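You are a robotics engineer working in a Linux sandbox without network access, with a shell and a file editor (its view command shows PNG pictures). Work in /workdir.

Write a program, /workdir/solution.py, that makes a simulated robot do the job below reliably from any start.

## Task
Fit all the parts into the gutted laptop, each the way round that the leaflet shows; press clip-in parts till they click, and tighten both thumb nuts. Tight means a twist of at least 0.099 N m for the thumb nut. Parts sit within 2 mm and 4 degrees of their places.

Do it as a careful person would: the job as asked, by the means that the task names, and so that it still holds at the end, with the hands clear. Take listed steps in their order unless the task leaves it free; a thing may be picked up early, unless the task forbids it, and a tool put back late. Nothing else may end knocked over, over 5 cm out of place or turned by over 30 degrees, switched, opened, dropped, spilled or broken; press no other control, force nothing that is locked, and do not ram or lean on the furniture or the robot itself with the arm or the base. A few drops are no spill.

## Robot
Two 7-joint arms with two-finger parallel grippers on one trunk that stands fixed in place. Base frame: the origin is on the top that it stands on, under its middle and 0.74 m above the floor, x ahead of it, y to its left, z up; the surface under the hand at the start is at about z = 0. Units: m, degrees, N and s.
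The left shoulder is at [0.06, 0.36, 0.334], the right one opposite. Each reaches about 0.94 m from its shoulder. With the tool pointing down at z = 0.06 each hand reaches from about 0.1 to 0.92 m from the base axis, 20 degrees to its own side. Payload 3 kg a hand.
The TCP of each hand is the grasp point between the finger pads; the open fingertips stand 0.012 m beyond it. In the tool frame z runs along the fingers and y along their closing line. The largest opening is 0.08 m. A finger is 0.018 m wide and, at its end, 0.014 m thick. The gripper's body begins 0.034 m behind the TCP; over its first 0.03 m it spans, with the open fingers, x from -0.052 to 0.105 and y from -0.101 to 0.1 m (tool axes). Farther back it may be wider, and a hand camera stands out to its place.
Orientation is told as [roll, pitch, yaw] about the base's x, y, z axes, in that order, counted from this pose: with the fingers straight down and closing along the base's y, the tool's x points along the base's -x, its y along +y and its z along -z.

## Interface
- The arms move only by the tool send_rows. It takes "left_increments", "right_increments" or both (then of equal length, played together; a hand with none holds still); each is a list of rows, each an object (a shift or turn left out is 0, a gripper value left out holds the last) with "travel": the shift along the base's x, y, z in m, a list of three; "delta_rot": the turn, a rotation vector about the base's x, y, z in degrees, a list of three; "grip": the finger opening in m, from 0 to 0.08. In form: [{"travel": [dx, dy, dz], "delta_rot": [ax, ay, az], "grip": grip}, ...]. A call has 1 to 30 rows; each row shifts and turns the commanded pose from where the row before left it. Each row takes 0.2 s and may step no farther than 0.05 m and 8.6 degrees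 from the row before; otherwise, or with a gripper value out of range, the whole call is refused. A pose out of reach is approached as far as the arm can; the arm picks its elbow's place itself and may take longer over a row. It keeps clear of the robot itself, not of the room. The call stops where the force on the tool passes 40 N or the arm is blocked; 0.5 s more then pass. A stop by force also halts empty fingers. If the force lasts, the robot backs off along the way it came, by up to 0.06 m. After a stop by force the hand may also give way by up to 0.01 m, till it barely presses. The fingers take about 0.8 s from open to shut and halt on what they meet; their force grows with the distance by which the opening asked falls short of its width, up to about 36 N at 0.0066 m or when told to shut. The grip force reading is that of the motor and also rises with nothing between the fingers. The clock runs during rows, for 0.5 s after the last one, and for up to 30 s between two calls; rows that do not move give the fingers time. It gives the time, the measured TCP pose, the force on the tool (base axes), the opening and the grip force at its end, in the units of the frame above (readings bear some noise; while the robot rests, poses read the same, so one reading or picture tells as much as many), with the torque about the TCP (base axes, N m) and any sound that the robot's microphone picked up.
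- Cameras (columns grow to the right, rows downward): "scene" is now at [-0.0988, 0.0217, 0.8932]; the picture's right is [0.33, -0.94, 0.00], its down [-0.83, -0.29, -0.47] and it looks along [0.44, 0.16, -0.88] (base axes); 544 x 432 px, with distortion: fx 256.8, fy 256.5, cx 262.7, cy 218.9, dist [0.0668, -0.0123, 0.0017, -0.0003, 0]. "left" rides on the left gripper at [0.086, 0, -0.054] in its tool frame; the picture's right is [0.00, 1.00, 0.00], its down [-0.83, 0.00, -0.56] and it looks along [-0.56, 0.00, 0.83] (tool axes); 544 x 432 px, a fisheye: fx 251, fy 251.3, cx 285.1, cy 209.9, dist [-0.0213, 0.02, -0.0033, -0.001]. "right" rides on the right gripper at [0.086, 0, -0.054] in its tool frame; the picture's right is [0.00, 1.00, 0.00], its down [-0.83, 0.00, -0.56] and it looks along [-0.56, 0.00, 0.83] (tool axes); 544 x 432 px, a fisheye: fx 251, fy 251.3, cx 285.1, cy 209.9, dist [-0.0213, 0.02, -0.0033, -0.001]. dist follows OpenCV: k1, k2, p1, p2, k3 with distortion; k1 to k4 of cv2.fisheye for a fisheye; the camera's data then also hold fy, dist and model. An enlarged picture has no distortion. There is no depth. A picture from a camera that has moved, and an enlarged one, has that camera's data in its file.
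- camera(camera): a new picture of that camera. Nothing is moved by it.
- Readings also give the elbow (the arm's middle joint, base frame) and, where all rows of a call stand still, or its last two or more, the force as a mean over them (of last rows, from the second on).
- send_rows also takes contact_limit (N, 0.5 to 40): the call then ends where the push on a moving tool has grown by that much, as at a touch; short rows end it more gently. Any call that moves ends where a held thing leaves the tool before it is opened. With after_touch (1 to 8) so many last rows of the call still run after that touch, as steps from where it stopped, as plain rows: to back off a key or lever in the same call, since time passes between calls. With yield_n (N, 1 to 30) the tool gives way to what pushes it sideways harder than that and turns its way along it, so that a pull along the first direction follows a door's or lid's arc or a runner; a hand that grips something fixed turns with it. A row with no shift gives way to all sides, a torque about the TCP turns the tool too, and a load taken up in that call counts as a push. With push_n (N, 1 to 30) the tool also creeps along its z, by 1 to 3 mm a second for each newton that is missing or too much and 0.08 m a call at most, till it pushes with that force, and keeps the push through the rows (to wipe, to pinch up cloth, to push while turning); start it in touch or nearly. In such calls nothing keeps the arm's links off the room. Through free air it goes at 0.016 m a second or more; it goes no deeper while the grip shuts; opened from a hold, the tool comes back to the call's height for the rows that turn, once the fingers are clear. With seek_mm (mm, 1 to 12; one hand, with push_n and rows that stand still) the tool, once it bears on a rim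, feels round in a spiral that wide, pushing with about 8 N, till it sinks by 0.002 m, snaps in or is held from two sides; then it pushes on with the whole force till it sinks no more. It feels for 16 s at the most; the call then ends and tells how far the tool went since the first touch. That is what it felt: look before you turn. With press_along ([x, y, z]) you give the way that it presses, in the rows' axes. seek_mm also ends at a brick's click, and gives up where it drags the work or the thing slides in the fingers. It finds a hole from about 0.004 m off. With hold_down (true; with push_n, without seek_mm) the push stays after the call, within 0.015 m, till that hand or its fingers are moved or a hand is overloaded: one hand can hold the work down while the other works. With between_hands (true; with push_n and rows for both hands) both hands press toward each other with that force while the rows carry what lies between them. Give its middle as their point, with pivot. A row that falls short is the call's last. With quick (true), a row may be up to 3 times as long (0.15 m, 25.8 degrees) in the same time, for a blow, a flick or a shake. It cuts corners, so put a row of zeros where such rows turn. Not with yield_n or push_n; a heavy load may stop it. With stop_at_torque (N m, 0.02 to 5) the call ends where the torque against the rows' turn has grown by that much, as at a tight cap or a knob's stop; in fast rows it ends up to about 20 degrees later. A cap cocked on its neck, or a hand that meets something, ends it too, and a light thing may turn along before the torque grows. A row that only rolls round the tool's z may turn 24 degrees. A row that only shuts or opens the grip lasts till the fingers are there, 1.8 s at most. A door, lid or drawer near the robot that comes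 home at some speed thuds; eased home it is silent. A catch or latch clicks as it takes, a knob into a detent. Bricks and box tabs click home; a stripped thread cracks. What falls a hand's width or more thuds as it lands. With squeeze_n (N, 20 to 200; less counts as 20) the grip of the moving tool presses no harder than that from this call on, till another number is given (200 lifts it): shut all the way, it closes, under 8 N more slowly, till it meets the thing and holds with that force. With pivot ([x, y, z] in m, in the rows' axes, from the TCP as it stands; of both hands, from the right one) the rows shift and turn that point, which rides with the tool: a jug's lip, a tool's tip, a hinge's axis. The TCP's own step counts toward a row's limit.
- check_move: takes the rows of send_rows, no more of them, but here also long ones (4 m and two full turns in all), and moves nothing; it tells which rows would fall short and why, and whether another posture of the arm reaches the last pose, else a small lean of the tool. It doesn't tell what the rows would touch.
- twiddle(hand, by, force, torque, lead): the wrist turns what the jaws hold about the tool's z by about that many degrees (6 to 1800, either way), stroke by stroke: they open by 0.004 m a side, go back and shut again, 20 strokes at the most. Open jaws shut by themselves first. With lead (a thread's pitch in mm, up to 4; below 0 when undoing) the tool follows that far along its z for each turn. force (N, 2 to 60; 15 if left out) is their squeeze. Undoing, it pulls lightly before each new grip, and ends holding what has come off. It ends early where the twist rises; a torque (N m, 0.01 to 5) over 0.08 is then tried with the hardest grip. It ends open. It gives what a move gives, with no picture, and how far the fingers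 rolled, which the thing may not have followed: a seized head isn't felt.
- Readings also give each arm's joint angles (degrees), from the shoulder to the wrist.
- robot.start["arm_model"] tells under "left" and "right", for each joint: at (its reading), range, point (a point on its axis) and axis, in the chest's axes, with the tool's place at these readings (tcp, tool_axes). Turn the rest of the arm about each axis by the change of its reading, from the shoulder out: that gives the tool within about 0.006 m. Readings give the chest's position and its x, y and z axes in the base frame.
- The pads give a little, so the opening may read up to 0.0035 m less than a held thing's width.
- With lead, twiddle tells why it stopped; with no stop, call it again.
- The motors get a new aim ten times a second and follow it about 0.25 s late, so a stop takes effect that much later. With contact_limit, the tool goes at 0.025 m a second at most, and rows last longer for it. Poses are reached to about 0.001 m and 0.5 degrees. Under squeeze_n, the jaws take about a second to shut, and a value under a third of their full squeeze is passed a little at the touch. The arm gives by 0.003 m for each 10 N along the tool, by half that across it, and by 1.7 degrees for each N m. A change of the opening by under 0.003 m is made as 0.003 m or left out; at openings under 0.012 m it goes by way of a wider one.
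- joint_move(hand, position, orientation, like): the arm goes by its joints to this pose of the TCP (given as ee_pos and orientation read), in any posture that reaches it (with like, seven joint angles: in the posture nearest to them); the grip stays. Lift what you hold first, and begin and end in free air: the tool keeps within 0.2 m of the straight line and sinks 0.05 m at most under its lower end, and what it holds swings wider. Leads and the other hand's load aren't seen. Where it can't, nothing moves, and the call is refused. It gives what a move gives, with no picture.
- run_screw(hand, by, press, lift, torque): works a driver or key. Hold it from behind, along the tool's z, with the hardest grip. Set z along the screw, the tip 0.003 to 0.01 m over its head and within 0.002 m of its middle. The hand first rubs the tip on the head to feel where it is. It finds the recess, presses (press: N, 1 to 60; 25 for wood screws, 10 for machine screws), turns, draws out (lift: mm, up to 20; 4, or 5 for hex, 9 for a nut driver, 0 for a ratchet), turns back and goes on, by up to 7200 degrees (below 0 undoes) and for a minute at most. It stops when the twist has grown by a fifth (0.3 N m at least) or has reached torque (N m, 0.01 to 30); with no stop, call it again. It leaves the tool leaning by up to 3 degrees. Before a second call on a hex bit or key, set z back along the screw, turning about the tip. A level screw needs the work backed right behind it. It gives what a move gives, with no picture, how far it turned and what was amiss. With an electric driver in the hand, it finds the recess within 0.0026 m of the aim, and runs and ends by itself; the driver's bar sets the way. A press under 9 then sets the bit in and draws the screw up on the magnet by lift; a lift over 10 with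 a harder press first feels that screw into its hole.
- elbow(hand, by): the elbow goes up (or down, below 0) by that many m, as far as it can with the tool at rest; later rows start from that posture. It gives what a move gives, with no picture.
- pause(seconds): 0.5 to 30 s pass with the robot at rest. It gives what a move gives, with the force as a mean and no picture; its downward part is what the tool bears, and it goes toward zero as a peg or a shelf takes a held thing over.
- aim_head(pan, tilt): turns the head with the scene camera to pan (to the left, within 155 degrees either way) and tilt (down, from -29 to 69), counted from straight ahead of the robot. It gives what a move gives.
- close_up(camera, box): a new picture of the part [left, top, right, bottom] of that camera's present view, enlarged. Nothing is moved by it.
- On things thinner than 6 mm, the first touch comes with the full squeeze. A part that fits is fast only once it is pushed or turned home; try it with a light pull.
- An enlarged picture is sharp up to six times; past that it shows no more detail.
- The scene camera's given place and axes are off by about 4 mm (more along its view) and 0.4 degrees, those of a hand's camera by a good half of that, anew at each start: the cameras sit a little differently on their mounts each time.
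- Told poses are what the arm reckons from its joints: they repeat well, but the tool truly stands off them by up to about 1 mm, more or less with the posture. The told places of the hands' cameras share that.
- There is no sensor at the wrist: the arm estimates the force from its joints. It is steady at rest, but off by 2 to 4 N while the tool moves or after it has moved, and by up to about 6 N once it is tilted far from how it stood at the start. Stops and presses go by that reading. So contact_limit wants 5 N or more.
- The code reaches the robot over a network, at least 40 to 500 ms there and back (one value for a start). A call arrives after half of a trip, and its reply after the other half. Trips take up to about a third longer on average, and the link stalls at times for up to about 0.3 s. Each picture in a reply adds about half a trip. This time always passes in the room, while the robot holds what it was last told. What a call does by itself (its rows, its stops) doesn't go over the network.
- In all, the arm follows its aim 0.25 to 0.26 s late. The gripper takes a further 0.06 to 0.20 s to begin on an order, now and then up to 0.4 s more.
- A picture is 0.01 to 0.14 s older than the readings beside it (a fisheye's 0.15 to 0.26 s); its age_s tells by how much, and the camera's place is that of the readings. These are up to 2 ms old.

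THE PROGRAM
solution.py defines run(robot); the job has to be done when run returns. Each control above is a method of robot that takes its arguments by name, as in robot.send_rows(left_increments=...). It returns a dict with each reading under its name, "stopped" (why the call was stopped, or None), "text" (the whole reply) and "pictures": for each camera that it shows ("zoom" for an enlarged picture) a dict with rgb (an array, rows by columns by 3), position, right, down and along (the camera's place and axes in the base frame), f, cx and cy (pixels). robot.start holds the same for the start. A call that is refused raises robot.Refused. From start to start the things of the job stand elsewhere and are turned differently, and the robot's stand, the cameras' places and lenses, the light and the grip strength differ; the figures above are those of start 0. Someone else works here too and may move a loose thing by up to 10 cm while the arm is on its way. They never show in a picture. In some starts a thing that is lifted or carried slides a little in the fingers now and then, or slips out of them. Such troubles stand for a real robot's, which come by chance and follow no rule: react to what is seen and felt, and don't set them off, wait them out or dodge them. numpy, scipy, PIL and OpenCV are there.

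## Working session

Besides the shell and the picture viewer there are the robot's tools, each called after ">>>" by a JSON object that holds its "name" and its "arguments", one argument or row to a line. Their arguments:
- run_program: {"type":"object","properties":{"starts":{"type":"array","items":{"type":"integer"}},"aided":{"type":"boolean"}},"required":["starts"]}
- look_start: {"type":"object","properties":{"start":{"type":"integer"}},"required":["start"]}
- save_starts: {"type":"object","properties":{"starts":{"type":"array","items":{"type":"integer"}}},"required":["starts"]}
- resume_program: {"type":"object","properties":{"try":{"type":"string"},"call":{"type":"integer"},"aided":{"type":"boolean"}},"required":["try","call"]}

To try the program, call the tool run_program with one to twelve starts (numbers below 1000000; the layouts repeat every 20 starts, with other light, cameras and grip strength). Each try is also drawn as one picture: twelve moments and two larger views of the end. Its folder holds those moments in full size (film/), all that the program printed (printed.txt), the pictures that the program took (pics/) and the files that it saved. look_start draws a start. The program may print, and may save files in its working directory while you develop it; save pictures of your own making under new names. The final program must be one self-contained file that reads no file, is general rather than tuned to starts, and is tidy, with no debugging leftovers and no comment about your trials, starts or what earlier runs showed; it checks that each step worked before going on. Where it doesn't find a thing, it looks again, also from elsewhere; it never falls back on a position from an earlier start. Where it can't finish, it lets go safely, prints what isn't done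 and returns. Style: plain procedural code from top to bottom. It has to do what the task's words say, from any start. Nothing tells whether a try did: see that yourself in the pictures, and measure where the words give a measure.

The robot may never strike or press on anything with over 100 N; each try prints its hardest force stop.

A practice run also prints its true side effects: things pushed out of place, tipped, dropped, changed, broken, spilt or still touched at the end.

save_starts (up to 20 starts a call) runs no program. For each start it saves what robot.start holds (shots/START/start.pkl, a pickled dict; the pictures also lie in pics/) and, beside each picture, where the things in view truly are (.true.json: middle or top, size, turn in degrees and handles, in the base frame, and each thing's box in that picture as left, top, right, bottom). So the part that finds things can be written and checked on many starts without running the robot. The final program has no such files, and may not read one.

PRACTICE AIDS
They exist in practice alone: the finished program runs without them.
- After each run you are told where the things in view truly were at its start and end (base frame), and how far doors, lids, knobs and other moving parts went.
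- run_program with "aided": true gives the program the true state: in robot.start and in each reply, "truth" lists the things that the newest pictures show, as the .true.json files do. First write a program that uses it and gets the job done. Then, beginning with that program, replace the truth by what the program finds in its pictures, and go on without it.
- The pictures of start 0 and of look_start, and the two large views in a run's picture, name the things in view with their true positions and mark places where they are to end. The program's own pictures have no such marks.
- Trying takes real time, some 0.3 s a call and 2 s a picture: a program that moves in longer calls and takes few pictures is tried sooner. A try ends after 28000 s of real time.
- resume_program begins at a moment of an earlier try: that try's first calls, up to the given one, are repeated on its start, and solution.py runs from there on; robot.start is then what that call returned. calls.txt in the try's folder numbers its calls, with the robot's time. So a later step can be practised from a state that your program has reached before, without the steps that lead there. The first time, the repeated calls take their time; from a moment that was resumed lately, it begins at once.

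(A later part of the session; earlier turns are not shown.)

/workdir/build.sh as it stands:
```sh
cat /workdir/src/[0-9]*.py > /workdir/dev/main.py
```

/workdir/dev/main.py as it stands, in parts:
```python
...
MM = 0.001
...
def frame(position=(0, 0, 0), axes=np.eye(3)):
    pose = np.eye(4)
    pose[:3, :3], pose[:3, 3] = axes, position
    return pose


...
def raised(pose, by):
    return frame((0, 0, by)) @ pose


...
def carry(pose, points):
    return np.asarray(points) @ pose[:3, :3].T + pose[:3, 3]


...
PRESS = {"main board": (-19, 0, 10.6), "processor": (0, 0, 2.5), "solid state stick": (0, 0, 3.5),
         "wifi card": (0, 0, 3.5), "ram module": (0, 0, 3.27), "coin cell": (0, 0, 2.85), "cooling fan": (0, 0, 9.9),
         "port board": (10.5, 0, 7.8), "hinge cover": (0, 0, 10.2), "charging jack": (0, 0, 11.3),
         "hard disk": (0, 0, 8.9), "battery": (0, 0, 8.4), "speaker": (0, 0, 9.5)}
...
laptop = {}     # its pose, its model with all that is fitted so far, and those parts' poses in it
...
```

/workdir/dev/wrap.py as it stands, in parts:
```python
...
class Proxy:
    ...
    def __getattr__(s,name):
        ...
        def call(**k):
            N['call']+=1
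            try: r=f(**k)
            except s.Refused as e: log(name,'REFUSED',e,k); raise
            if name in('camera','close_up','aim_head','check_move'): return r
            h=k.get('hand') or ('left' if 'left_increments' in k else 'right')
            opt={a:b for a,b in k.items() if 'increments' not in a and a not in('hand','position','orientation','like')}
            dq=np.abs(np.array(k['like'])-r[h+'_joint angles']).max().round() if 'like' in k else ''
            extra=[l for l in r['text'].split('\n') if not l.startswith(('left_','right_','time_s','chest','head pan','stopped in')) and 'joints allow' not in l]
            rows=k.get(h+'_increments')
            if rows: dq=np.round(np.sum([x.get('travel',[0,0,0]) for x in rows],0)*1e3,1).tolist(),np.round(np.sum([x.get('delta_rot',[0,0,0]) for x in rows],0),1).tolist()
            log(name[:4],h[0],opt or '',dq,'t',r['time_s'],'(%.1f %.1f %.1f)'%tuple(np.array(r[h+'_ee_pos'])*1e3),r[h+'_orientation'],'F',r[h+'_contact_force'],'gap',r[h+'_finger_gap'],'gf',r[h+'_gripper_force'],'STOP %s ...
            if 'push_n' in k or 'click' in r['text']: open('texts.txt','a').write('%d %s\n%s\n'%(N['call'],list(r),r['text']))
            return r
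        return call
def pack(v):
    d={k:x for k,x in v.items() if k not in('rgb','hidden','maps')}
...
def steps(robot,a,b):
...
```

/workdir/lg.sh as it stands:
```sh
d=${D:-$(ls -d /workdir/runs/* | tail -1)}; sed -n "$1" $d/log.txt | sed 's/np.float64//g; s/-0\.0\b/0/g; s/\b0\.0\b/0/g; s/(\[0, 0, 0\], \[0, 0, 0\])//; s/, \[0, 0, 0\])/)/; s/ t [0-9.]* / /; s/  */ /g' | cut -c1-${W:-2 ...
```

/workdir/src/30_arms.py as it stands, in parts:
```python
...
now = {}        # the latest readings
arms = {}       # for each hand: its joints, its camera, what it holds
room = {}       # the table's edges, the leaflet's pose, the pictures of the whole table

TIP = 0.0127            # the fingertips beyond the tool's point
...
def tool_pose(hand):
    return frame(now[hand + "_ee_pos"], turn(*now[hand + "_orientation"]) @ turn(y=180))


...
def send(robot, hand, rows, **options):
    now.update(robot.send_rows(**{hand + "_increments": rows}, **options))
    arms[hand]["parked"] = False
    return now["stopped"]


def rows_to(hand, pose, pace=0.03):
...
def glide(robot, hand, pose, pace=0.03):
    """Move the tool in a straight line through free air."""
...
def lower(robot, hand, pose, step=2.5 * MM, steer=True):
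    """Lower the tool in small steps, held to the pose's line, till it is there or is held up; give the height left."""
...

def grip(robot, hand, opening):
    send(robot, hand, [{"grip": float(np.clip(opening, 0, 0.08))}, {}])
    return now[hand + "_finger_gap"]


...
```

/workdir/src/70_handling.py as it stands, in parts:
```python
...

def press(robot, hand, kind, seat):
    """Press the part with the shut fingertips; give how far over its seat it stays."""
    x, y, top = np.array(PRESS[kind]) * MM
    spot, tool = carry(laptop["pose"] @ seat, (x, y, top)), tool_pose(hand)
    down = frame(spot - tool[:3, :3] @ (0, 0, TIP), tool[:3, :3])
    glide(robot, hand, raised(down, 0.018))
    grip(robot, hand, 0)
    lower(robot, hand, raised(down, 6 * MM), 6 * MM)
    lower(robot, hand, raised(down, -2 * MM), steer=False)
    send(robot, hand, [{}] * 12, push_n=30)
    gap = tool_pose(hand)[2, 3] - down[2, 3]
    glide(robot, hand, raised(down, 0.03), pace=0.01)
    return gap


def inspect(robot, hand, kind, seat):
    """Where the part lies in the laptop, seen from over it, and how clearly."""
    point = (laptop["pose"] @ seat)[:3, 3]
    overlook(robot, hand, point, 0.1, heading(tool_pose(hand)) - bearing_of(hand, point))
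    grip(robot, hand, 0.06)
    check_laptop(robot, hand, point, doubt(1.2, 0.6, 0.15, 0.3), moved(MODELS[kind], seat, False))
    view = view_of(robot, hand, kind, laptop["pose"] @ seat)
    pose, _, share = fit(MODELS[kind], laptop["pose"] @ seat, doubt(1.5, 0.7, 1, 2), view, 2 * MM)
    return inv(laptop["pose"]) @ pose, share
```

>>> {"name": "resume_program", "arguments": {
  "try": "023_start0",
  "call": 169
}}

```text
start 0: the program crashed; ended at 404 s after 56 calls; force stops 1, the hardest at 40 N; side effects: lap cpu is still touched; picture: runs/024_start0/film.png
truly, at the start (base frame, m): gutted laptop middle [0.338, 0.308, 0.009], turned -85.0 degrees; main board middle [0.189, 0.72, 0.018], turned 116.0 degrees; heat sink middle [0.376, 0.605, 0.009], turned -77.0 degrees; cooling fan middle [0.371, 0.789, 0.005], turned -166.0 degrees; port board middle [0.431, -0.2, 0.005], turned 54.0 degrees; laptop speaker middle [0.427, -0.115, 0.005], turned -104.0 degrees; laptop speaker middle [0.459, -0.012, 0.005], turned -17.0 degrees; processor middle [0.27, -0.03, 0.015], turned -93.0 degrees; ram module middle [0.267, 0.044, 0.016], turned -93.0 degrees; ram module middle [0.329, 0.041, 0.016], turned -93.0 degrees; solid state stick middle [0.327, -0.057, 0.016], turned -93.0 degrees; wifi card middle [0.267, -0.09, 0.016], turned -93.0 degrees; coin cell middle [0.319, -0.129, 0.016], turned -93.0 degrees; thumb nut middle [0.195, -0.165, 0.005], turned 28.0 degrees; charging jack middle [0.451, 0.104, 0.006], turned 8.0 degrees; hinge cover middle [0.127, 0.151, 0.005], turned -150.0 degrees
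truly, at the end (base frame, m): gutted laptop middle [0.338, 0.308, 0.009], turned -85.0 degrees; main board middle [0.375, 0.279, 0.022], turned -85.0 degrees; heat sink middle [0.376, 0.605, 0.009], turned -77.0 degrees; cooling fan middle [0.371, 0.789, 0.005], turned -166.0 degrees; port board middle [0.431, -0.2, 0.005], turned 54.0 degrees; laptop speaker middle [0.427, -0.115, 0.005], turned -104.0 degrees; laptop speaker middle [0.459, -0.012, 0.005], turned -17.0 degrees; processor middle [0.385, 0.348, 0.019], turned -85.0 degrees; ram module middle [0.267, 0.044, 0.016], turned -93.0 degrees; ram module middle [0.329, 0.041, 0.016], turned -93.0 degrees; solid state stick middle [0.327, -0.057, 0.016], turned -93.0 degrees; thumb nut middle [0.195, -0.165, 0.005], turned 28.0 degrees; charging jack middle [0.451, 0.104, 0.006], turned 8.0 degrees; hinge cover middle [0.127, 0.151, 0.005], turned -150.0 degrees; hinge cover middle [0.505, 0.058, 0.005], turned -15.0 degrees; slim hard disk middle [0.645, 0.036, 0.004], turned 143.0 degrees
Traceback (most recent call last):
  File "solution.py", line 5, in run
    steps(robot,1,3)
    ~~~~~^^^^^^^^^^^
  File "/workdir/dev/wrap.py", line 75, in steps
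    if kind in m.PRESS: m.press(robot,hand,kind,seat)
                        ~~~~~~~^^^^^^^^^^^^^^^^^^^^^^
  File "/workdir/dev/wrap.py", line 46, in g
    try: r=f(*a,**k)
           ~^^^^^^^^
  File "/workdir/dev/main.py", line 1103, in press
    glide(robot, hand, raised(down, 0.03), pace=0.01)
    ~~~~~^^^^^^^^^^^^^^^^^^^^^^^^^^^^^^^^^^^^^^^^^^^^
  File "/workdir/dev/main.py", line 432, in glide
    raise Trouble(f"the {hand} hand was stopped: {now['stopped']}")
main.Trouble: the right hand was stopped: stopped in row 2 (right hand): the force on the tool passed its limit at 40 N (the readings are from after the stop); the commanded pose is now the measured one
```

```bash
cd /workdir; sh lg.sh p; d=$(ls -d runs/* | tail -1); head -30 $d/texts.txt | cut -c1-600
```

```text
 170 79 join l 33.0 (283.0 -63.7 199.5) [0.4, 0, -62.2] F [2.3, 2.0, -2.3] gap 0.0596 gf 0 
 171 79 picture 0 left [ 0.264 -0.027 0.013] 0.16
 171 80 fit settle v 0 (269.17 -29.51 13.24 | 0.21 0.31 -92.68) d (-0.02 -0.00 0.08 | 0.20 0.30 -0.01) ±(0.34 0.24 1.75 | 2.46 2.32 0.61) share 0.67
 171 80 fit settle v 0 (269.08 -29.39 14.07 | -0.00 0.00 -92.67) d (0.04 0.01 -0.03 | -0.00 0.00 0.01) ±(0.14 0.13 0.34 | 0.15 0.15 0.56) share 0.67
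 171 80 <locate 1.6s ('processor', '(269.08 -29.39 14.07 | -0.00 0.00 -92.67)')
 171 80 <plans 0.0s [((0.5), 'right', -93, '(-0.00 -0.00 11.50 | 180.00 0.00 -90.00)'), ((0.5), 'right', -93, '(0.00 0.00 11.50 | 180.00 0.00 90.00)')]
 172 81 join l 1.0 (172.7 670.5 399.8) [-0.2, 0.2, 70.0] F [2.2, 0.4, -1.2] gap 0.0596 gf 0 
 173 82 join r 0 (472.8 -429.1 239.9) [0.1, -0.1, -36.3] F [0.2, -0.2, -0.4] gap 0.0796 gf 0.2 
 174 82 join r 4.0 (328.3 -31.9 79.4) [0, 0.1, -2.8] F [-0.5, -2.1, -1.5] gap 0.0796 gf 0 
 175 82 send r (328.6 -32.2 79.4) [0.1, 0.1, -2.9] F [-0.7, -1.9, -1.4] gap 0.0696 gf 0.1 
 176 83 picture 1 right [ 0.265 -0.025 0.016] 0.042656614498342765
 176 83 fit settle v 1 (270.30 -29.73 13.79 | -0.10 0.19 -92.73) d (0.28 1.23 -0.28 | -0.10 0.19 -0.06) ±(0.07 0.07 0.32 | 0.94 1.38 0.26) share 0.67
 176 83 fit settle v 1 (270.28 -29.74 13.94 | -0.01 0.00 -92.75) d (0.00 0.05 -0.16 | -0.01 0.00 -0.02) ±(0.06 0.05 0.23 | 0.15 0.15 0.22) share 0.67
 177 83 send r ([-58.3, 2.5, -24.0], [-0.1, -0.1, 0.1]) (270.6 -30.5 56.1) [0.1, 0.1, -2.5] F [0.8, -0.9, -0.8] gap 0.0696 gf 0 
 178 84 send r ([-0.3, 0.6, -7.0], [0, 0, -0.2]) (270.7 -29.5 48.8) [0.1, 0.1, -2.5] F [0, -0.3, -0.7] gap 0.0696 gf 0 
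 179 84 send r ([-0.3, -0.2, -7.0], [0, 0, -0.2]) (271.0 -28.8 41.9) [0.1, 0.1, -3.0] F [-0.5, -0.4, 0.2] gap 0.0696 gf 0.1 
 180 84 send r ([-0.6, -0.8, -0.5]) (270.1 -30.0 40.8) [0.1, 0.1, -3.0] F [-0.3, 1.4, 1.1] gap 0.0696 gf 0.1 
 181 85 picture 2 right [ 0.266 -0.025 0.015] 0.042656614498342765
 181 85 fit pick v 2 (270.46 -29.91 14.11 | -0.03 0.02 -92.78) d (0.16 0.19 0.16 | -0.03 0.02 -0.03) ±(0.05 0.15 0.15 | 0.13 0.15 0.17) share 0.73
 182 85 send r (270.1 -30.0 40.8) [0.1, 0.1, -3.0] F [-0.3, 1.4, 1.1] gap 0.0496 gf 0 
 183 86 send r ([0.3, 0, -4.0]) (271.0 -30.0 37.1) [0.1, 0.1, -3.0] F [-0.7, 1.0, -1.4] gap 0.0496 gf 0 
 184 86 send r ([-0.4, 0, -4.0]) (270.4 -29.6 32.9) [0.1, 0.1, -3.0] F [-0.3, -1.6, -0.5] gap 0.0496 gf 0.1 
 185 86 send r ([0, -0.3, -4.0]) (270.5 -30.0 29.5) [0.1, 0.1, -3.0] F [0.5, 1.0, 1.0] gap 0.0496 gf 0 
 186 87 send r ([0, 0, -3.9]) (270.6 -30.0 25.0) [0.1, 0.1, -3.0] F [-0.3, -0.5, 0.5] gap 0.0496 gf 0 
 187 87 send r (270.6 -30.0 24.9) [0.1, 0.1, -3.0] F [-0.4, -0.7, 0.5] gap 0.0364 gf 36.0 
 188 88 picture 3 right [ 0.266 -0.026 0.016] 0.042656614498342765
 188 88 fit pick v 3 (270.60 -29.82 14.14 | -0.10 0.24 -93.45) d (-0.10 0.14 0.03 | -0.07 0.23 -0.67) ±(0.08 0.24 0.18 | 0.19 0.35 0.47) share 0.70
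 189 88 send r ([0, 0, 12.0]) (270.7 -30.4 37.0) [0.1, 0.1, -3.0] F [-1.3, -1.3, 1.4] gap 0.0364 gf 35.3 
 190 89 send r ([0, 0, 33.0]) (270.4 -30.4 70.1) [0.1, 0.1, -3.0] F [-1.1, 0, -1.0] gap 0.0364 gf 35.4 
 190 89 <pick 9.2s (-0.01 0.14 -0.74 | -0.14 0.00 0.45)
 190 89 CHECKPOINT picked1 call 190
 191 90 join r 2.0 (384.2 348.4 70.0) [-0.2, -0.1, 5.0] F [0.9, -2.1, -1.0] gap 0.0364 gf 36.1 
 192 91 picture 4 right [0.38 0.352 0.061] 0.042656614498342765
 192 91 fit check_load v 4 (384.41 348.50 59.35 | 0.10 0.04 -85.41) d (0.05 0.19 0.11 | 0.00 0.10 0.04) ±(0.07 0.10 0.08 | 0.14 0.23 0.23) share 0.87
 192 91 fit check_load v 4 (384.31 348.51 59.44 | 0.03 0.80 -84.69) d (0.02 0.10 0.20 | -0.07 0.86 0.76) ±(0.08 0.37 0.29 | 0.25 0.53 0.54) share 0.87
 193 92 picture 5 right [0.359 0.346 0.018] 0.12
 193 92 fit check_laptop v 5 (338.42 308.46 -0.05 | 0.02 0.13 -85.45) d (0.45 0.82 0.14 | 0.01 0.11 0.16) ±(0.10 0.10 0.18 | 0.10 0.07 0.07) share 0.83
 194 92 send r ([1.0, -0.2, -11.4], [0.1, 0.1, 0]) (385.8 348.4 58.5) [-0.2, -0.1, 5.0] F [0.2, -0.6, -1.0] gap 0.0364 gf 36.2 
 195 93 send r ([-0.5, -0.2, -4.0]) (385.5 348.3 54.2) [-0.2, -0.1, 5.0] F [0.3, -0.4, 0.1] gap 0.0364 gf 35.6 
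 196 93 send r ([-0.2, 0, -3.6]) (385.0 348.0 51.3) [-0.2, -0.1, 5.0] F [-0.5, 0.8, -0.1] gap 0.0364 gf 35.6 
 197 94 send r ([0.2, 0.1, -0.7]) (385.2 348.2 50.1) [-0.2, -0.1, 5.0] F [-0.4, 1.2, 0.3] gap 0.0364 gf 36.3 
 198 94 picture 6 right [0.381 0.352 0.041] 0.042656614498342765
 198 94 fit check_load v 6 (385.16 348.23 39.32 | 0.22 0.06 -85.35) d (0.05 -0.25 -0.12 | 0.12 0.02 0.06) ±(0.07 0.10 0.08 | 0.14 0.23 0.23) share 0.91
 198 94 fit check_load v 6 (384.84 348.20 39.55 | 0.03 0.60 -84.76) d (0.05 -0.58 0.10 | -0.07 0.56 0.65) ±(0.08 0.38 0.30 | 0.25 0.55 0.56) share 0.91
 199 95 picture 7 right [0.36 0.346 0.018] 0.12
 199 95 fit check_laptop v 7 (338.42 308.34 -0.09 | 0.01 0.13 -85.43) d (0.12 -0.01 -0.03 | -0.00 0.01 0.01) ±(0.08 0.08 0.13 | 0.08 0.06 0.07) share 0.76
 200 95 send r ([0.2, 0, -4.0]) (385.0 348.0 46.4) [-0.2, -0.1, 5.0] F [-0.7, -0.3, -1.4] gap 0.0364 gf 36.2 
 201 96 send r ([0.4, 0, -4.0]) (385.1 348.0 42.5) [-0.2, -0.1, 5.0] F [-1.3, -0.5, 0.4] gap 0.0364 gf 36.5 
 202 96 send r ([0.3, 0, -2.8]) (385.5 348.4 39.7) [-0.2, -0.1, 5.0] F [-0.1, 0.1, -1.3] gap 0.0364 gf 35.7 
 203 97 picture 8 right [0.381 0.352 0.03 ] 0.042656614498342765
 203 97 fit check_load v 8 (385.47 348.18 28.91 | 0.17 0.15 -85.31) d (0.25 -0.01 -0.02 | -0.05 0.08 0.04) ±(0.07 0.10 0.08 | 0.16 0.23 0.23) share 0.81
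 203 97 fit check_load v 8 (385.42 348.11 28.94 | 0.12 0.69 -84.85) d (0.32 -0.07 0.02 | -0.11 0.63 0.50) ±(0.08 0.37 0.29 | 0.27 0.59 0.56) share 0.84
 204 97 picture 9 right [0.36 0.346 0.018] 0.12
 204 98 fit check_laptop v 9 (338.41 308.12 -0.06 | 0.02 0.14 -85.45) d (0.21 -0.04 0.03 | 0.00 0.00 -0.01) ±(0.08 0.08 0.11 | 0.07 0.06 0.07) share 0.73
 205 98 send r ([0, -0.2, -1.5]) (385.7 348.4 38.4) [-0.2, -0.1, 5.0] F [0.2, -0.2, -0.5] gap 0.0364 gf 35.7 
 206 98 send r ([-0.2, -0.2, -1.5]) (385.5 348.2 36.0) [-0.2, -0.1, 5.0] F [-0.3, -1.7, 1.4] gap 0.0364 gf 35.8 
 207 99 send r ([0, 0, -1.5]) (385.4 348.2 34.9) [-0.2, -0.1, 5.0] F [-1.0, -1.5, 1.0] gap 0.0364 gf 36.0 
 208 99 send r ([0, 0, -1.5]) (385.6 348.1 32.8) [-0.2, -0.1, 5.0] F [-1.9, -1.7, 1.1] gap 0.0364 gf 35.8 
 209 100 send r ([0, 0, -1.5]) (385.8 348.2 31.6) [-0.2, -0.1, 5.0] F [-2.1, -1.5, 0.8] gap 0.0364 gf 35.6 
 210 101 send r ([0, 0, -1.5]) (385.7 348.3 30.4) [-0.2, -0.1, 5.0] F [-0.6, -2.6, 1.3] gap 0.0364 gf 35.8 
 211 101 send r ([0, 0, -1.5]) (385.7 348.2 30.3) [-0.1, -0.1, 5.0] F [-0.6, -1.8, 4.2] gap 0.0364 gf 36.2 
 212 102 send r ([0, 0, -1.5]) (385.8 348.6 30.3) [-0.2, -0.1, 5.0] F [-1.5, -3.2, 6.0] gap 0.0364 gf 35.8 
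 212 102 <set_in 12.8s 0.0015645043254201574
 212 102 CHECKPOINT in1 call 212
 213 103 send r (385.8 348.5 30.3) [-0.2, -0.1, 5.0] F [-0.5, -1.4, 1.1] gap 0.0404 gf 0.2 
 214 103 send r ([0, 0, 18.0]) (385.7 348.2 44.7) [-0.2, -0.1, 5.0] F [-1.8, -1.0, -2.2] gap 0.0404 gf 0.1 
 215 103 send r ([0.1, 0.3, 3.6]) (385.8 348.1 48.9) [-0.2, -0.1, 5.0] F [-0.4, -0.4, -0.9] gap 0.0404 gf 0 
 216 103 send r ([-0.4, -0.1, 2.2]) (385.6 347.9 50.7) [-0.2, -0.1, 5.0] F [-0.3, 0.5, -0.5] gap 0.0404 gf 0.1 
 217 104 send r (385.7 347.9 50.7) [-0.2, -0.1, 5.0] F [-0.2, 0.5, -0.5] gap 0 gf 26.4 
 218 104 send r ([-0.3, 0, -6.0]) (385.7 347.6 44.8) [-0.2, -0.1, 5.0] F [0.1, 1.4, 0] gap 0 gf 25.8 
 219 104 send r ([-0.3, 0.3, -5.7]) (385.4 348.2 39.5) [-0.2, -0.1, 5.0] F [0, 1.3, -0.2] gap 0 gf 26.4 
 220 105 send r ([0, -0.2, -0.5]) (385.4 348.2 38.2) [-0.2, -0.1, 5.0] F [-0.8, 1.0, 0.7] gap 0 gf 26.1 
 221 105 send r ([0, 0, -2.5]) (385.3 348.1 36.3) [-0.2, -0.1, 5.0] F [-1.8, 1.2, 1.3] gap 0 gf 26.2 
 222 106 send r ([0, 0, -2.5]) (385.4 348.2 34.5) [-0.2, -0.1, 5.0] F [-1.3, -0.3, 1.1] gap 0 gf 25.8 
 223 106 send r ([0, 0, -2.5]) (385.6 348.7 34.4) [-0.1, -0.1, 5.0] F [-2.2, 0.2, 5.2] gap 0 gf 25.3 
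 224 108 send r {'push_n': 30} (385.4 348.9 32.8) [-0.1, -0.1, 5.0] F [-10.4, -17.1, 31.2] gap 0 gf 26.5 heard: snap
 225 108 send r ([0, -0.9, 30.3], [-0.1, 0, 0]) (385.7 349.0 33.1) [-0.2, 0, 5.0] F [-1.0, -0.5, 0] gap 0 gf 0.1 STOP stopped in row 2 (right hand): the force on the tool passed its limit at 40 N (the readings are from after the s
 225 108 <press TROUBLE the right hand was stopped: stopped in row 2 (right hand): the force on the tool passed its limit at 40 N (the readings are from after the stop); the commanded pose is now the measured one
224 ['stopped', 'text', 'time_s', 'left_ee_pos', 'left_orientation', 'left_contact_force', 'left_mean force', 'left_wrist_torque', 'left_finger_gap', 'left_gripper_force', 'left_joint angles', 'left_elbow', 'right_ee_pos', 'right_orientation', 'right_contact_force', 'right_mean force', 'right_wrist_torque', 'right_finger_gap', 'right_gripper_force', 'right_joint angles', 'right_elbow', "right joints allow a turn about the tool's z of", 'chest position', 'chest axes', 'head pan, tilt', 'heard', 'pictures']
time_s: 402.3
left_ee_pos: [0.1729, 0.6703, 0.4]
left_orientation: [-0.2, 0.2, 69.9]
left_contact_force: [1.9, 0.1, -1.1]
left_mean force: [1.94, 0.1, -1.21]
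left_wrist_torque: [0.13, 0.19, 0.12]
left_finger_gap: 0.0596
left_gripper_force: 0.1
left_joint angles: [-68.8, -41.9, -1.0, 146.5, -0.5, 75.5, 0.5]
left_elbow: [0.005, 0.2212, 0.6239]
right_ee_pos: [0.3854, 0.3489, 0.0328]
right_orientation: [-0.1, -0.1, 5.0]
right_contact_force: [-10.4, -17.1, 31.2]
right_mean force: [-9.48, -15.13, 27.69]
right_wrist_torque: [-0.27, 0.06, 0.35]
right_finger_gap: 0.0
right_gripper_force: 26.5
right_joint angles: [64.3, 68.0, 1.9, 54.5, -2.3, 57.6, 61.2]
right_elbow: [0.1982, -0.067, 0.3758]
right joints allow a turn about the tool's z of: [60.0, -280.0]
chest position: [0.0, -0.0001, 0.334]
chest axes: [[1.0, 0.0, 0.0004], [0.0, 1.0, 0.0003], [-0.0004, -0.0003, 1.0]]
head pan, tilt: [0.0, 62.0]
heard: snap
```

```bash
cd /workdir; python - <<'E'
p='src/30_arms.py'; s=open(p).read()
s=s.replace('''    arms[hand]["parked"] = False
    return now["stopped"]
''','''    arms[hand]["parked"] = False
    sounds.append(str(now.pop("heard", "")))
    return now["stopped"]
''')
s=s.replace('''room = {}  ''','''sounds = []     # what was heard in each move
room = {}  ''')
s=s.replace('''def grip(robot''','''def force(hand):
    return np.array(now[hand + "_contact_force"])


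def snapped(since):
    return any("snap" in sound or "click" in sound for sound in sounds[since:])


def push(robot, hand, rest, most):
    """Bear down bit by bit, easing any load from the side, till something snaps or the force is reached."""
    since, start = len(sounds), tool_pose(hand)[2, 3]
    while not snapped(since) and start - tool_pose(hand)[2, 3] < 6 * MM:
        load = force(hand) - rest
        step = np.r_[0.07 * MM * load[:2], -np.clip((most - load[2]) * 0.3, 0.5, 1.6) * MM]
        if load[2] > most or send(robot, hand, [{"travel": (step / 2).tolist()}] * 2 + [{}] * 2):
            break
    level, load = tool_pose(hand)[2, 3], force(hand)[2] - rest[2]
    send(robot, hand, [{"travel": [0, 0, 0.1 * MM * max(load, 0) + MM]}] * 3)
    return level


def grip(robot''')
open(p,'w').write(s)
p='src/70_handling.py'; s=open(p).read()
old=s[s.index('def press('):s.index('def inspect(')]
new='''def press(robot, hand, kind, seat):
    """Press the part with the shut fingertips; give how far over its seat it stays."""
    x, y, top = np.array(PRESS[kind]) * MM
    spot, tool = carry(laptop["pose"] @ seat, (x, y, top)), tool_pose(hand)
    down = frame(spot - tool[:3, :3] @ (0, 0, TIP), tool[:3, :3])
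    glide(robot, hand, raised(down, 0.016))
    grip(robot, hand, 0)
    lower(robot, hand, raised(down, 6 * MM), 6 * MM)
    rest = force(hand)
    lower(robot, hand, raised(down, -2 * MM), steer=False)
    gap = push(robot, hand, rest, 31) - down[2, 3]
    glide(robot, hand, raised(down, 0.03), pace=0.01)
    return gap


'''
s=s.replace(old,new); open(p,'w').write(s)
p='dev/wrap.py'; s=open(p).read()
s=s.replace("            if 'push_n' in k or 'click' in r['text']: open('texts.txt','a').write('%d %s\\n%s\\n'%(N['call'],list(r),r['text']))\n","")
open(p,'w').write(s)
E
cat > solution.py <<'E'
import sys; sys.path.insert(0,'/workdir/dev')
from wrap import *
def run(robot):
    robot=Proxy(robot); load('/workdir/runs/023_start0/ck_done0.pkl',robot)
    steps(robot,1,10)
E
sh build.sh
cat > sm.sh <<'E'
# summary of a run: traces, sounds, stops
sh /workdir/lg.sh '/ <\|heard\|STOP\|REFUSED\|CHECKPOINT done/p' | grep -v "<plans\|<locate" 
E
```

```text
(no output)
```

>>> {"name": "resume_program", "arguments": {
  "try": "023_start0",
  "call": 169
}}

```text
start 0: the program crashed; ended at 1046 s after 493 calls; force stops 0; side effects: lap ports is still touched; picture: runs/025_start0/film.png
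truly, at the start (base frame, m): gutted laptop middle [0.338, 0.308, 0.009], turned -85.0 degrees; main board middle [0.189, 0.72, 0.018], turned 116.0 degrees; heat sink middle [0.376, 0.605, 0.009], turned -77.0 degrees; cooling fan middle [0.371, 0.789, 0.005], turned -166.0 degrees; port board middle [0.431, -0.2, 0.005], turned 54.0 degrees; laptop speaker middle [0.427, -0.115, 0.005], turned -104.0 degrees; laptop speaker middle [0.459, -0.012, 0.005], turned -17.0 degrees; processor middle [0.27, -0.03, 0.015], turned -93.0 degrees; ram module middle [0.267, 0.044, 0.016], turned -93.0 degrees; ram module middle [0.329, 0.041, 0.016], turned -93.0 degrees; solid state stick middle [0.327, -0.057, 0.016], turned -93.0 degrees; wifi card middle [0.267, -0.09, 0.016], turned -93.0 degrees; coin cell middle [0.319, -0.129, 0.016], turned -93.0 degrees; thumb nut middle [0.195, -0.165, 0.005], turned 28.0 degrees; charging jack middle [0.451, 0.104, 0.006], turned 8.0 degrees; hinge cover middle [0.127, 0.151, 0.005], turned -150.0 degrees
truly, at the end (base frame, m): gutted laptop middle [0.339, 0.308, 0.009], turned -85.0 degrees; main board middle [0.376, 0.279, 0.022], turned -85.0 degrees; heat sink middle [0.376, 0.605, 0.009], turned -77.0 degrees; cooling fan middle [0.382, 0.435, 0.015], turned -85.0 degrees; port board middle [0.257, 0.054, 0.059], turned 52.0 degrees; laptop speaker middle [0.427, -0.115, 0.005], turned -104.0 degrees; laptop speaker middle [0.459, -0.012, 0.005], turned -17.0 degrees; processor middle [0.386, 0.348, 0.019], turned -86.0 degrees; ram module middle [0.355, 0.239, 0.02], turned -85.0 degrees; ram module middle [0.405, 0.243, 0.02], turned -85.0 degrees; solid state stick middle [0.331, 0.331, 0.02], turned -85.0 degrees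; wifi card middle [0.411, 0.192, 0.02], turned -86.0 degrees; thumb nut middle [0.195, -0.165, 0.005], turned 28.0 degrees; charging jack middle [0.451, 0.104, 0.006], turned 8.0 degrees; hinge cover middle [0.127, 0.151, 0.005], turned -150.0 degrees; slim hard disk middle [0.645, 0.036, 0.004], turned 143.0 degrees
Traceback (most recent call last):
  File "solution.py", line 5, in run
    steps(robot,1,10)
    ~~~~~^^^^^^^^^^^^
  File "/workdir/dev/wrap.py", line 72, in steps
    m.set_in(robot,hand,seat); save('in%d'%n)
    ~~~~~~~~^^^^^^^^^^^^^^^^^
  File "/workdir/dev/wrap.py", line 45, in g
    try: r=f(*a,**k)
           ~^^^^^^^^
  File "/workdir/dev/main.py", line 1097, in set_in
    go(robot, hand, [aim(CRUISE - aim(0)[2, 3])])
    ~~^^^^^^^^^^^^^^^^^^^^^^^^^^^^^^^^^^^^^^^^^^^
  File "/workdir/dev/main.py", line 521, in go
    return travel(robot, hand, poses)
  File "/workdir/dev/main.py", line 506, in travel
    raise Trouble(f"the {hand} hand has no clear way to its aim")
main.Trouble: the left hand has no clear way to its aim
```

```bash
cd /workdir; sh sm.sh
```

```text
 190 11 <pick 9.3s (-0.05 -0.00 -0.75 | -0.32 -0.04 1.37)
 213 24 <set_in 13.6s 0.0015847998768808921
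 231 34 send r ([-0.1, -0.5, -1.6]) (385.7 349.1 33.2) [-1.1, -0.3, 4.7] F [-4.4, -5.9, 20.0] gap 0 gf 26.1 heard: snap
 234 36 <press 9.9s 0.00016680552982479419
 239 38 <inspect 2.0s ('(-0.26 -0.11 0.05 | 0.06 -0.01 -0.18)', (0.7225386379124873))
 239 38 CHECKPOINT done1 call 239
 259 47 <pick 7.3s (-0.86 -0.06 0.02 | 0.28 -0.27 -0.10)
 283 61 <set_in 13.5s 0.0013609057001072733
 299 69 send r ([0, -0.1, -1.6]) (331.5 332.8 33.7) [0.6, -0.2, 94.5] F [-1.9, -5.7, 16.0] gap 0 gf 28.2 heard: snap
 301 70 <press 7.8s -0.0008731348549162674
 303 70 joint_move REFUSED it found no way there; nothing moved {'hand': 'right', 'position': [0.35610357863936254, 0.3845340411287444, 0.1], 'orientation': [6.3611093629270335e-15, -1.2722218725854067e-14, 64.59860364656427], 'li
 307 72 <inspect 2.4s ('(-0.36 -0.63 0.31 | -0.17 -0.18 0.66)', (0.5993886429279455))
 307 72 CHECKPOINT done2 call 307
 329 83 <pick 6.7s (-1.19 0.55 -0.64 | -0.28 -0.08 3.64)
 355 98 <set_in 15.3s 0.003387875224037197
 365 104 send l ([0, 0, -2.5]) (409.7 193.2 34.5) [-4.1, -0.2, 4.5] F [-0.7, 2.4, 5.8] gap 0 gf 28.4 heard: snap
 376 112 <press 11.3s 7.710234924483694e-05
 381 114 <inspect 2.2s ('(-0.15 -0.18 0.26 | 0.25 -0.02 -0.36)', (0.9210918260351667))
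 381 114 CHECKPOINT done3 call 381
 400 124 <pick 8.5s (-0.56 -0.65 -0.26 | 0.31 0.35 -0.02)
 423 139 <set_in 15.3s 0.0017626846143227702
 435 145 send l ([0, 0, -1.6]) (403.1 242.9 34.4) [3.4, -0.1, -85.7] F [0, 2.3, 14.1] gap 0 gf 27.9 heard: snap
 437 146 <press 5.7s 0.00025398074445909247
 442 148 <inspect 2.2s ('(-0.00 -0.23 0.25 | -0.30 0.20 0.05)', (0.6780643440864097))
 442 148 CHECKPOINT done4 call 442
 462 159 <pick 7.1s (-0.03 -0.29 -0.13 | 0.23 -0.06 -0.10)
 486 173 <set_in 14.3s 0.0011613122875415022
 501 182 send r ([-0.1, -0.2, -1.6]) (354.7 239.5 33.9) [0.3, 0, 94.6] F [-2.5, -5.1, 16.7] gap 0 gf 28.0 heard: snap
 503 183 <press 8.4s -0.00031085817259206283
 508 185 <inspect 2.4s ('(-0.21 -0.40 0.11 | -0.21 -0.25 0.12)', (0.6841409891093412))
 508 185 CHECKPOINT done5 call 508
 528 194 <pick 6.6s (0.02 0.01 -0.38 | 0.16 0.04 0.13)
 547 205 <set_in 10.6s 0.0022754772790687387
 560 211 send r ([-0.3, -0.3, -1.6]) (361.6 189.3 33.7) [3.7, 1.1, 94.3] F [-3.9, -4.4, 14.1] gap 0 gf 24.9 heard: snap
 562 212 <press 6.8s 9.230550578664953e-06
 567 214 <inspect 2.0s ('(-0.20 -0.26 -0.77 | 0.30 -0.69 -0.40)', (0.9286431956857636))
 567 214 CHECKPOINT done6 call 567
 591 224 <pick 6.8s (0.03 0.26 -0.40 | -0.17 -0.44 0.12)
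 614 237 <set_in 12.8s 0.0008653642858198612
 634 248 <press 10.0s -0.0001223708486294134
 639 250 <inspect 2.0s ('(-0.67 -0.25 0.25 | 0.22 0.01 0.01)', (0.9826706729887068))
 639 250 CHECKPOINT done7 call 639
 660 261 <pick 8.2s (0.25 0.59 -0.15 | -0.22 -0.13 0.55)
 662 262 joint_move REFUSED it found no way there; nothing moved {'hand': 'left', 'position': [0.32113385951965046, 0.4332038676434007, 0.07], 'orientation': [-0.5640169189566008, 0.4625462763100523, -84.84121583766174], 'like': [
 662 262 <set_in TROUBLE the left hand has no clear way to its aim
```

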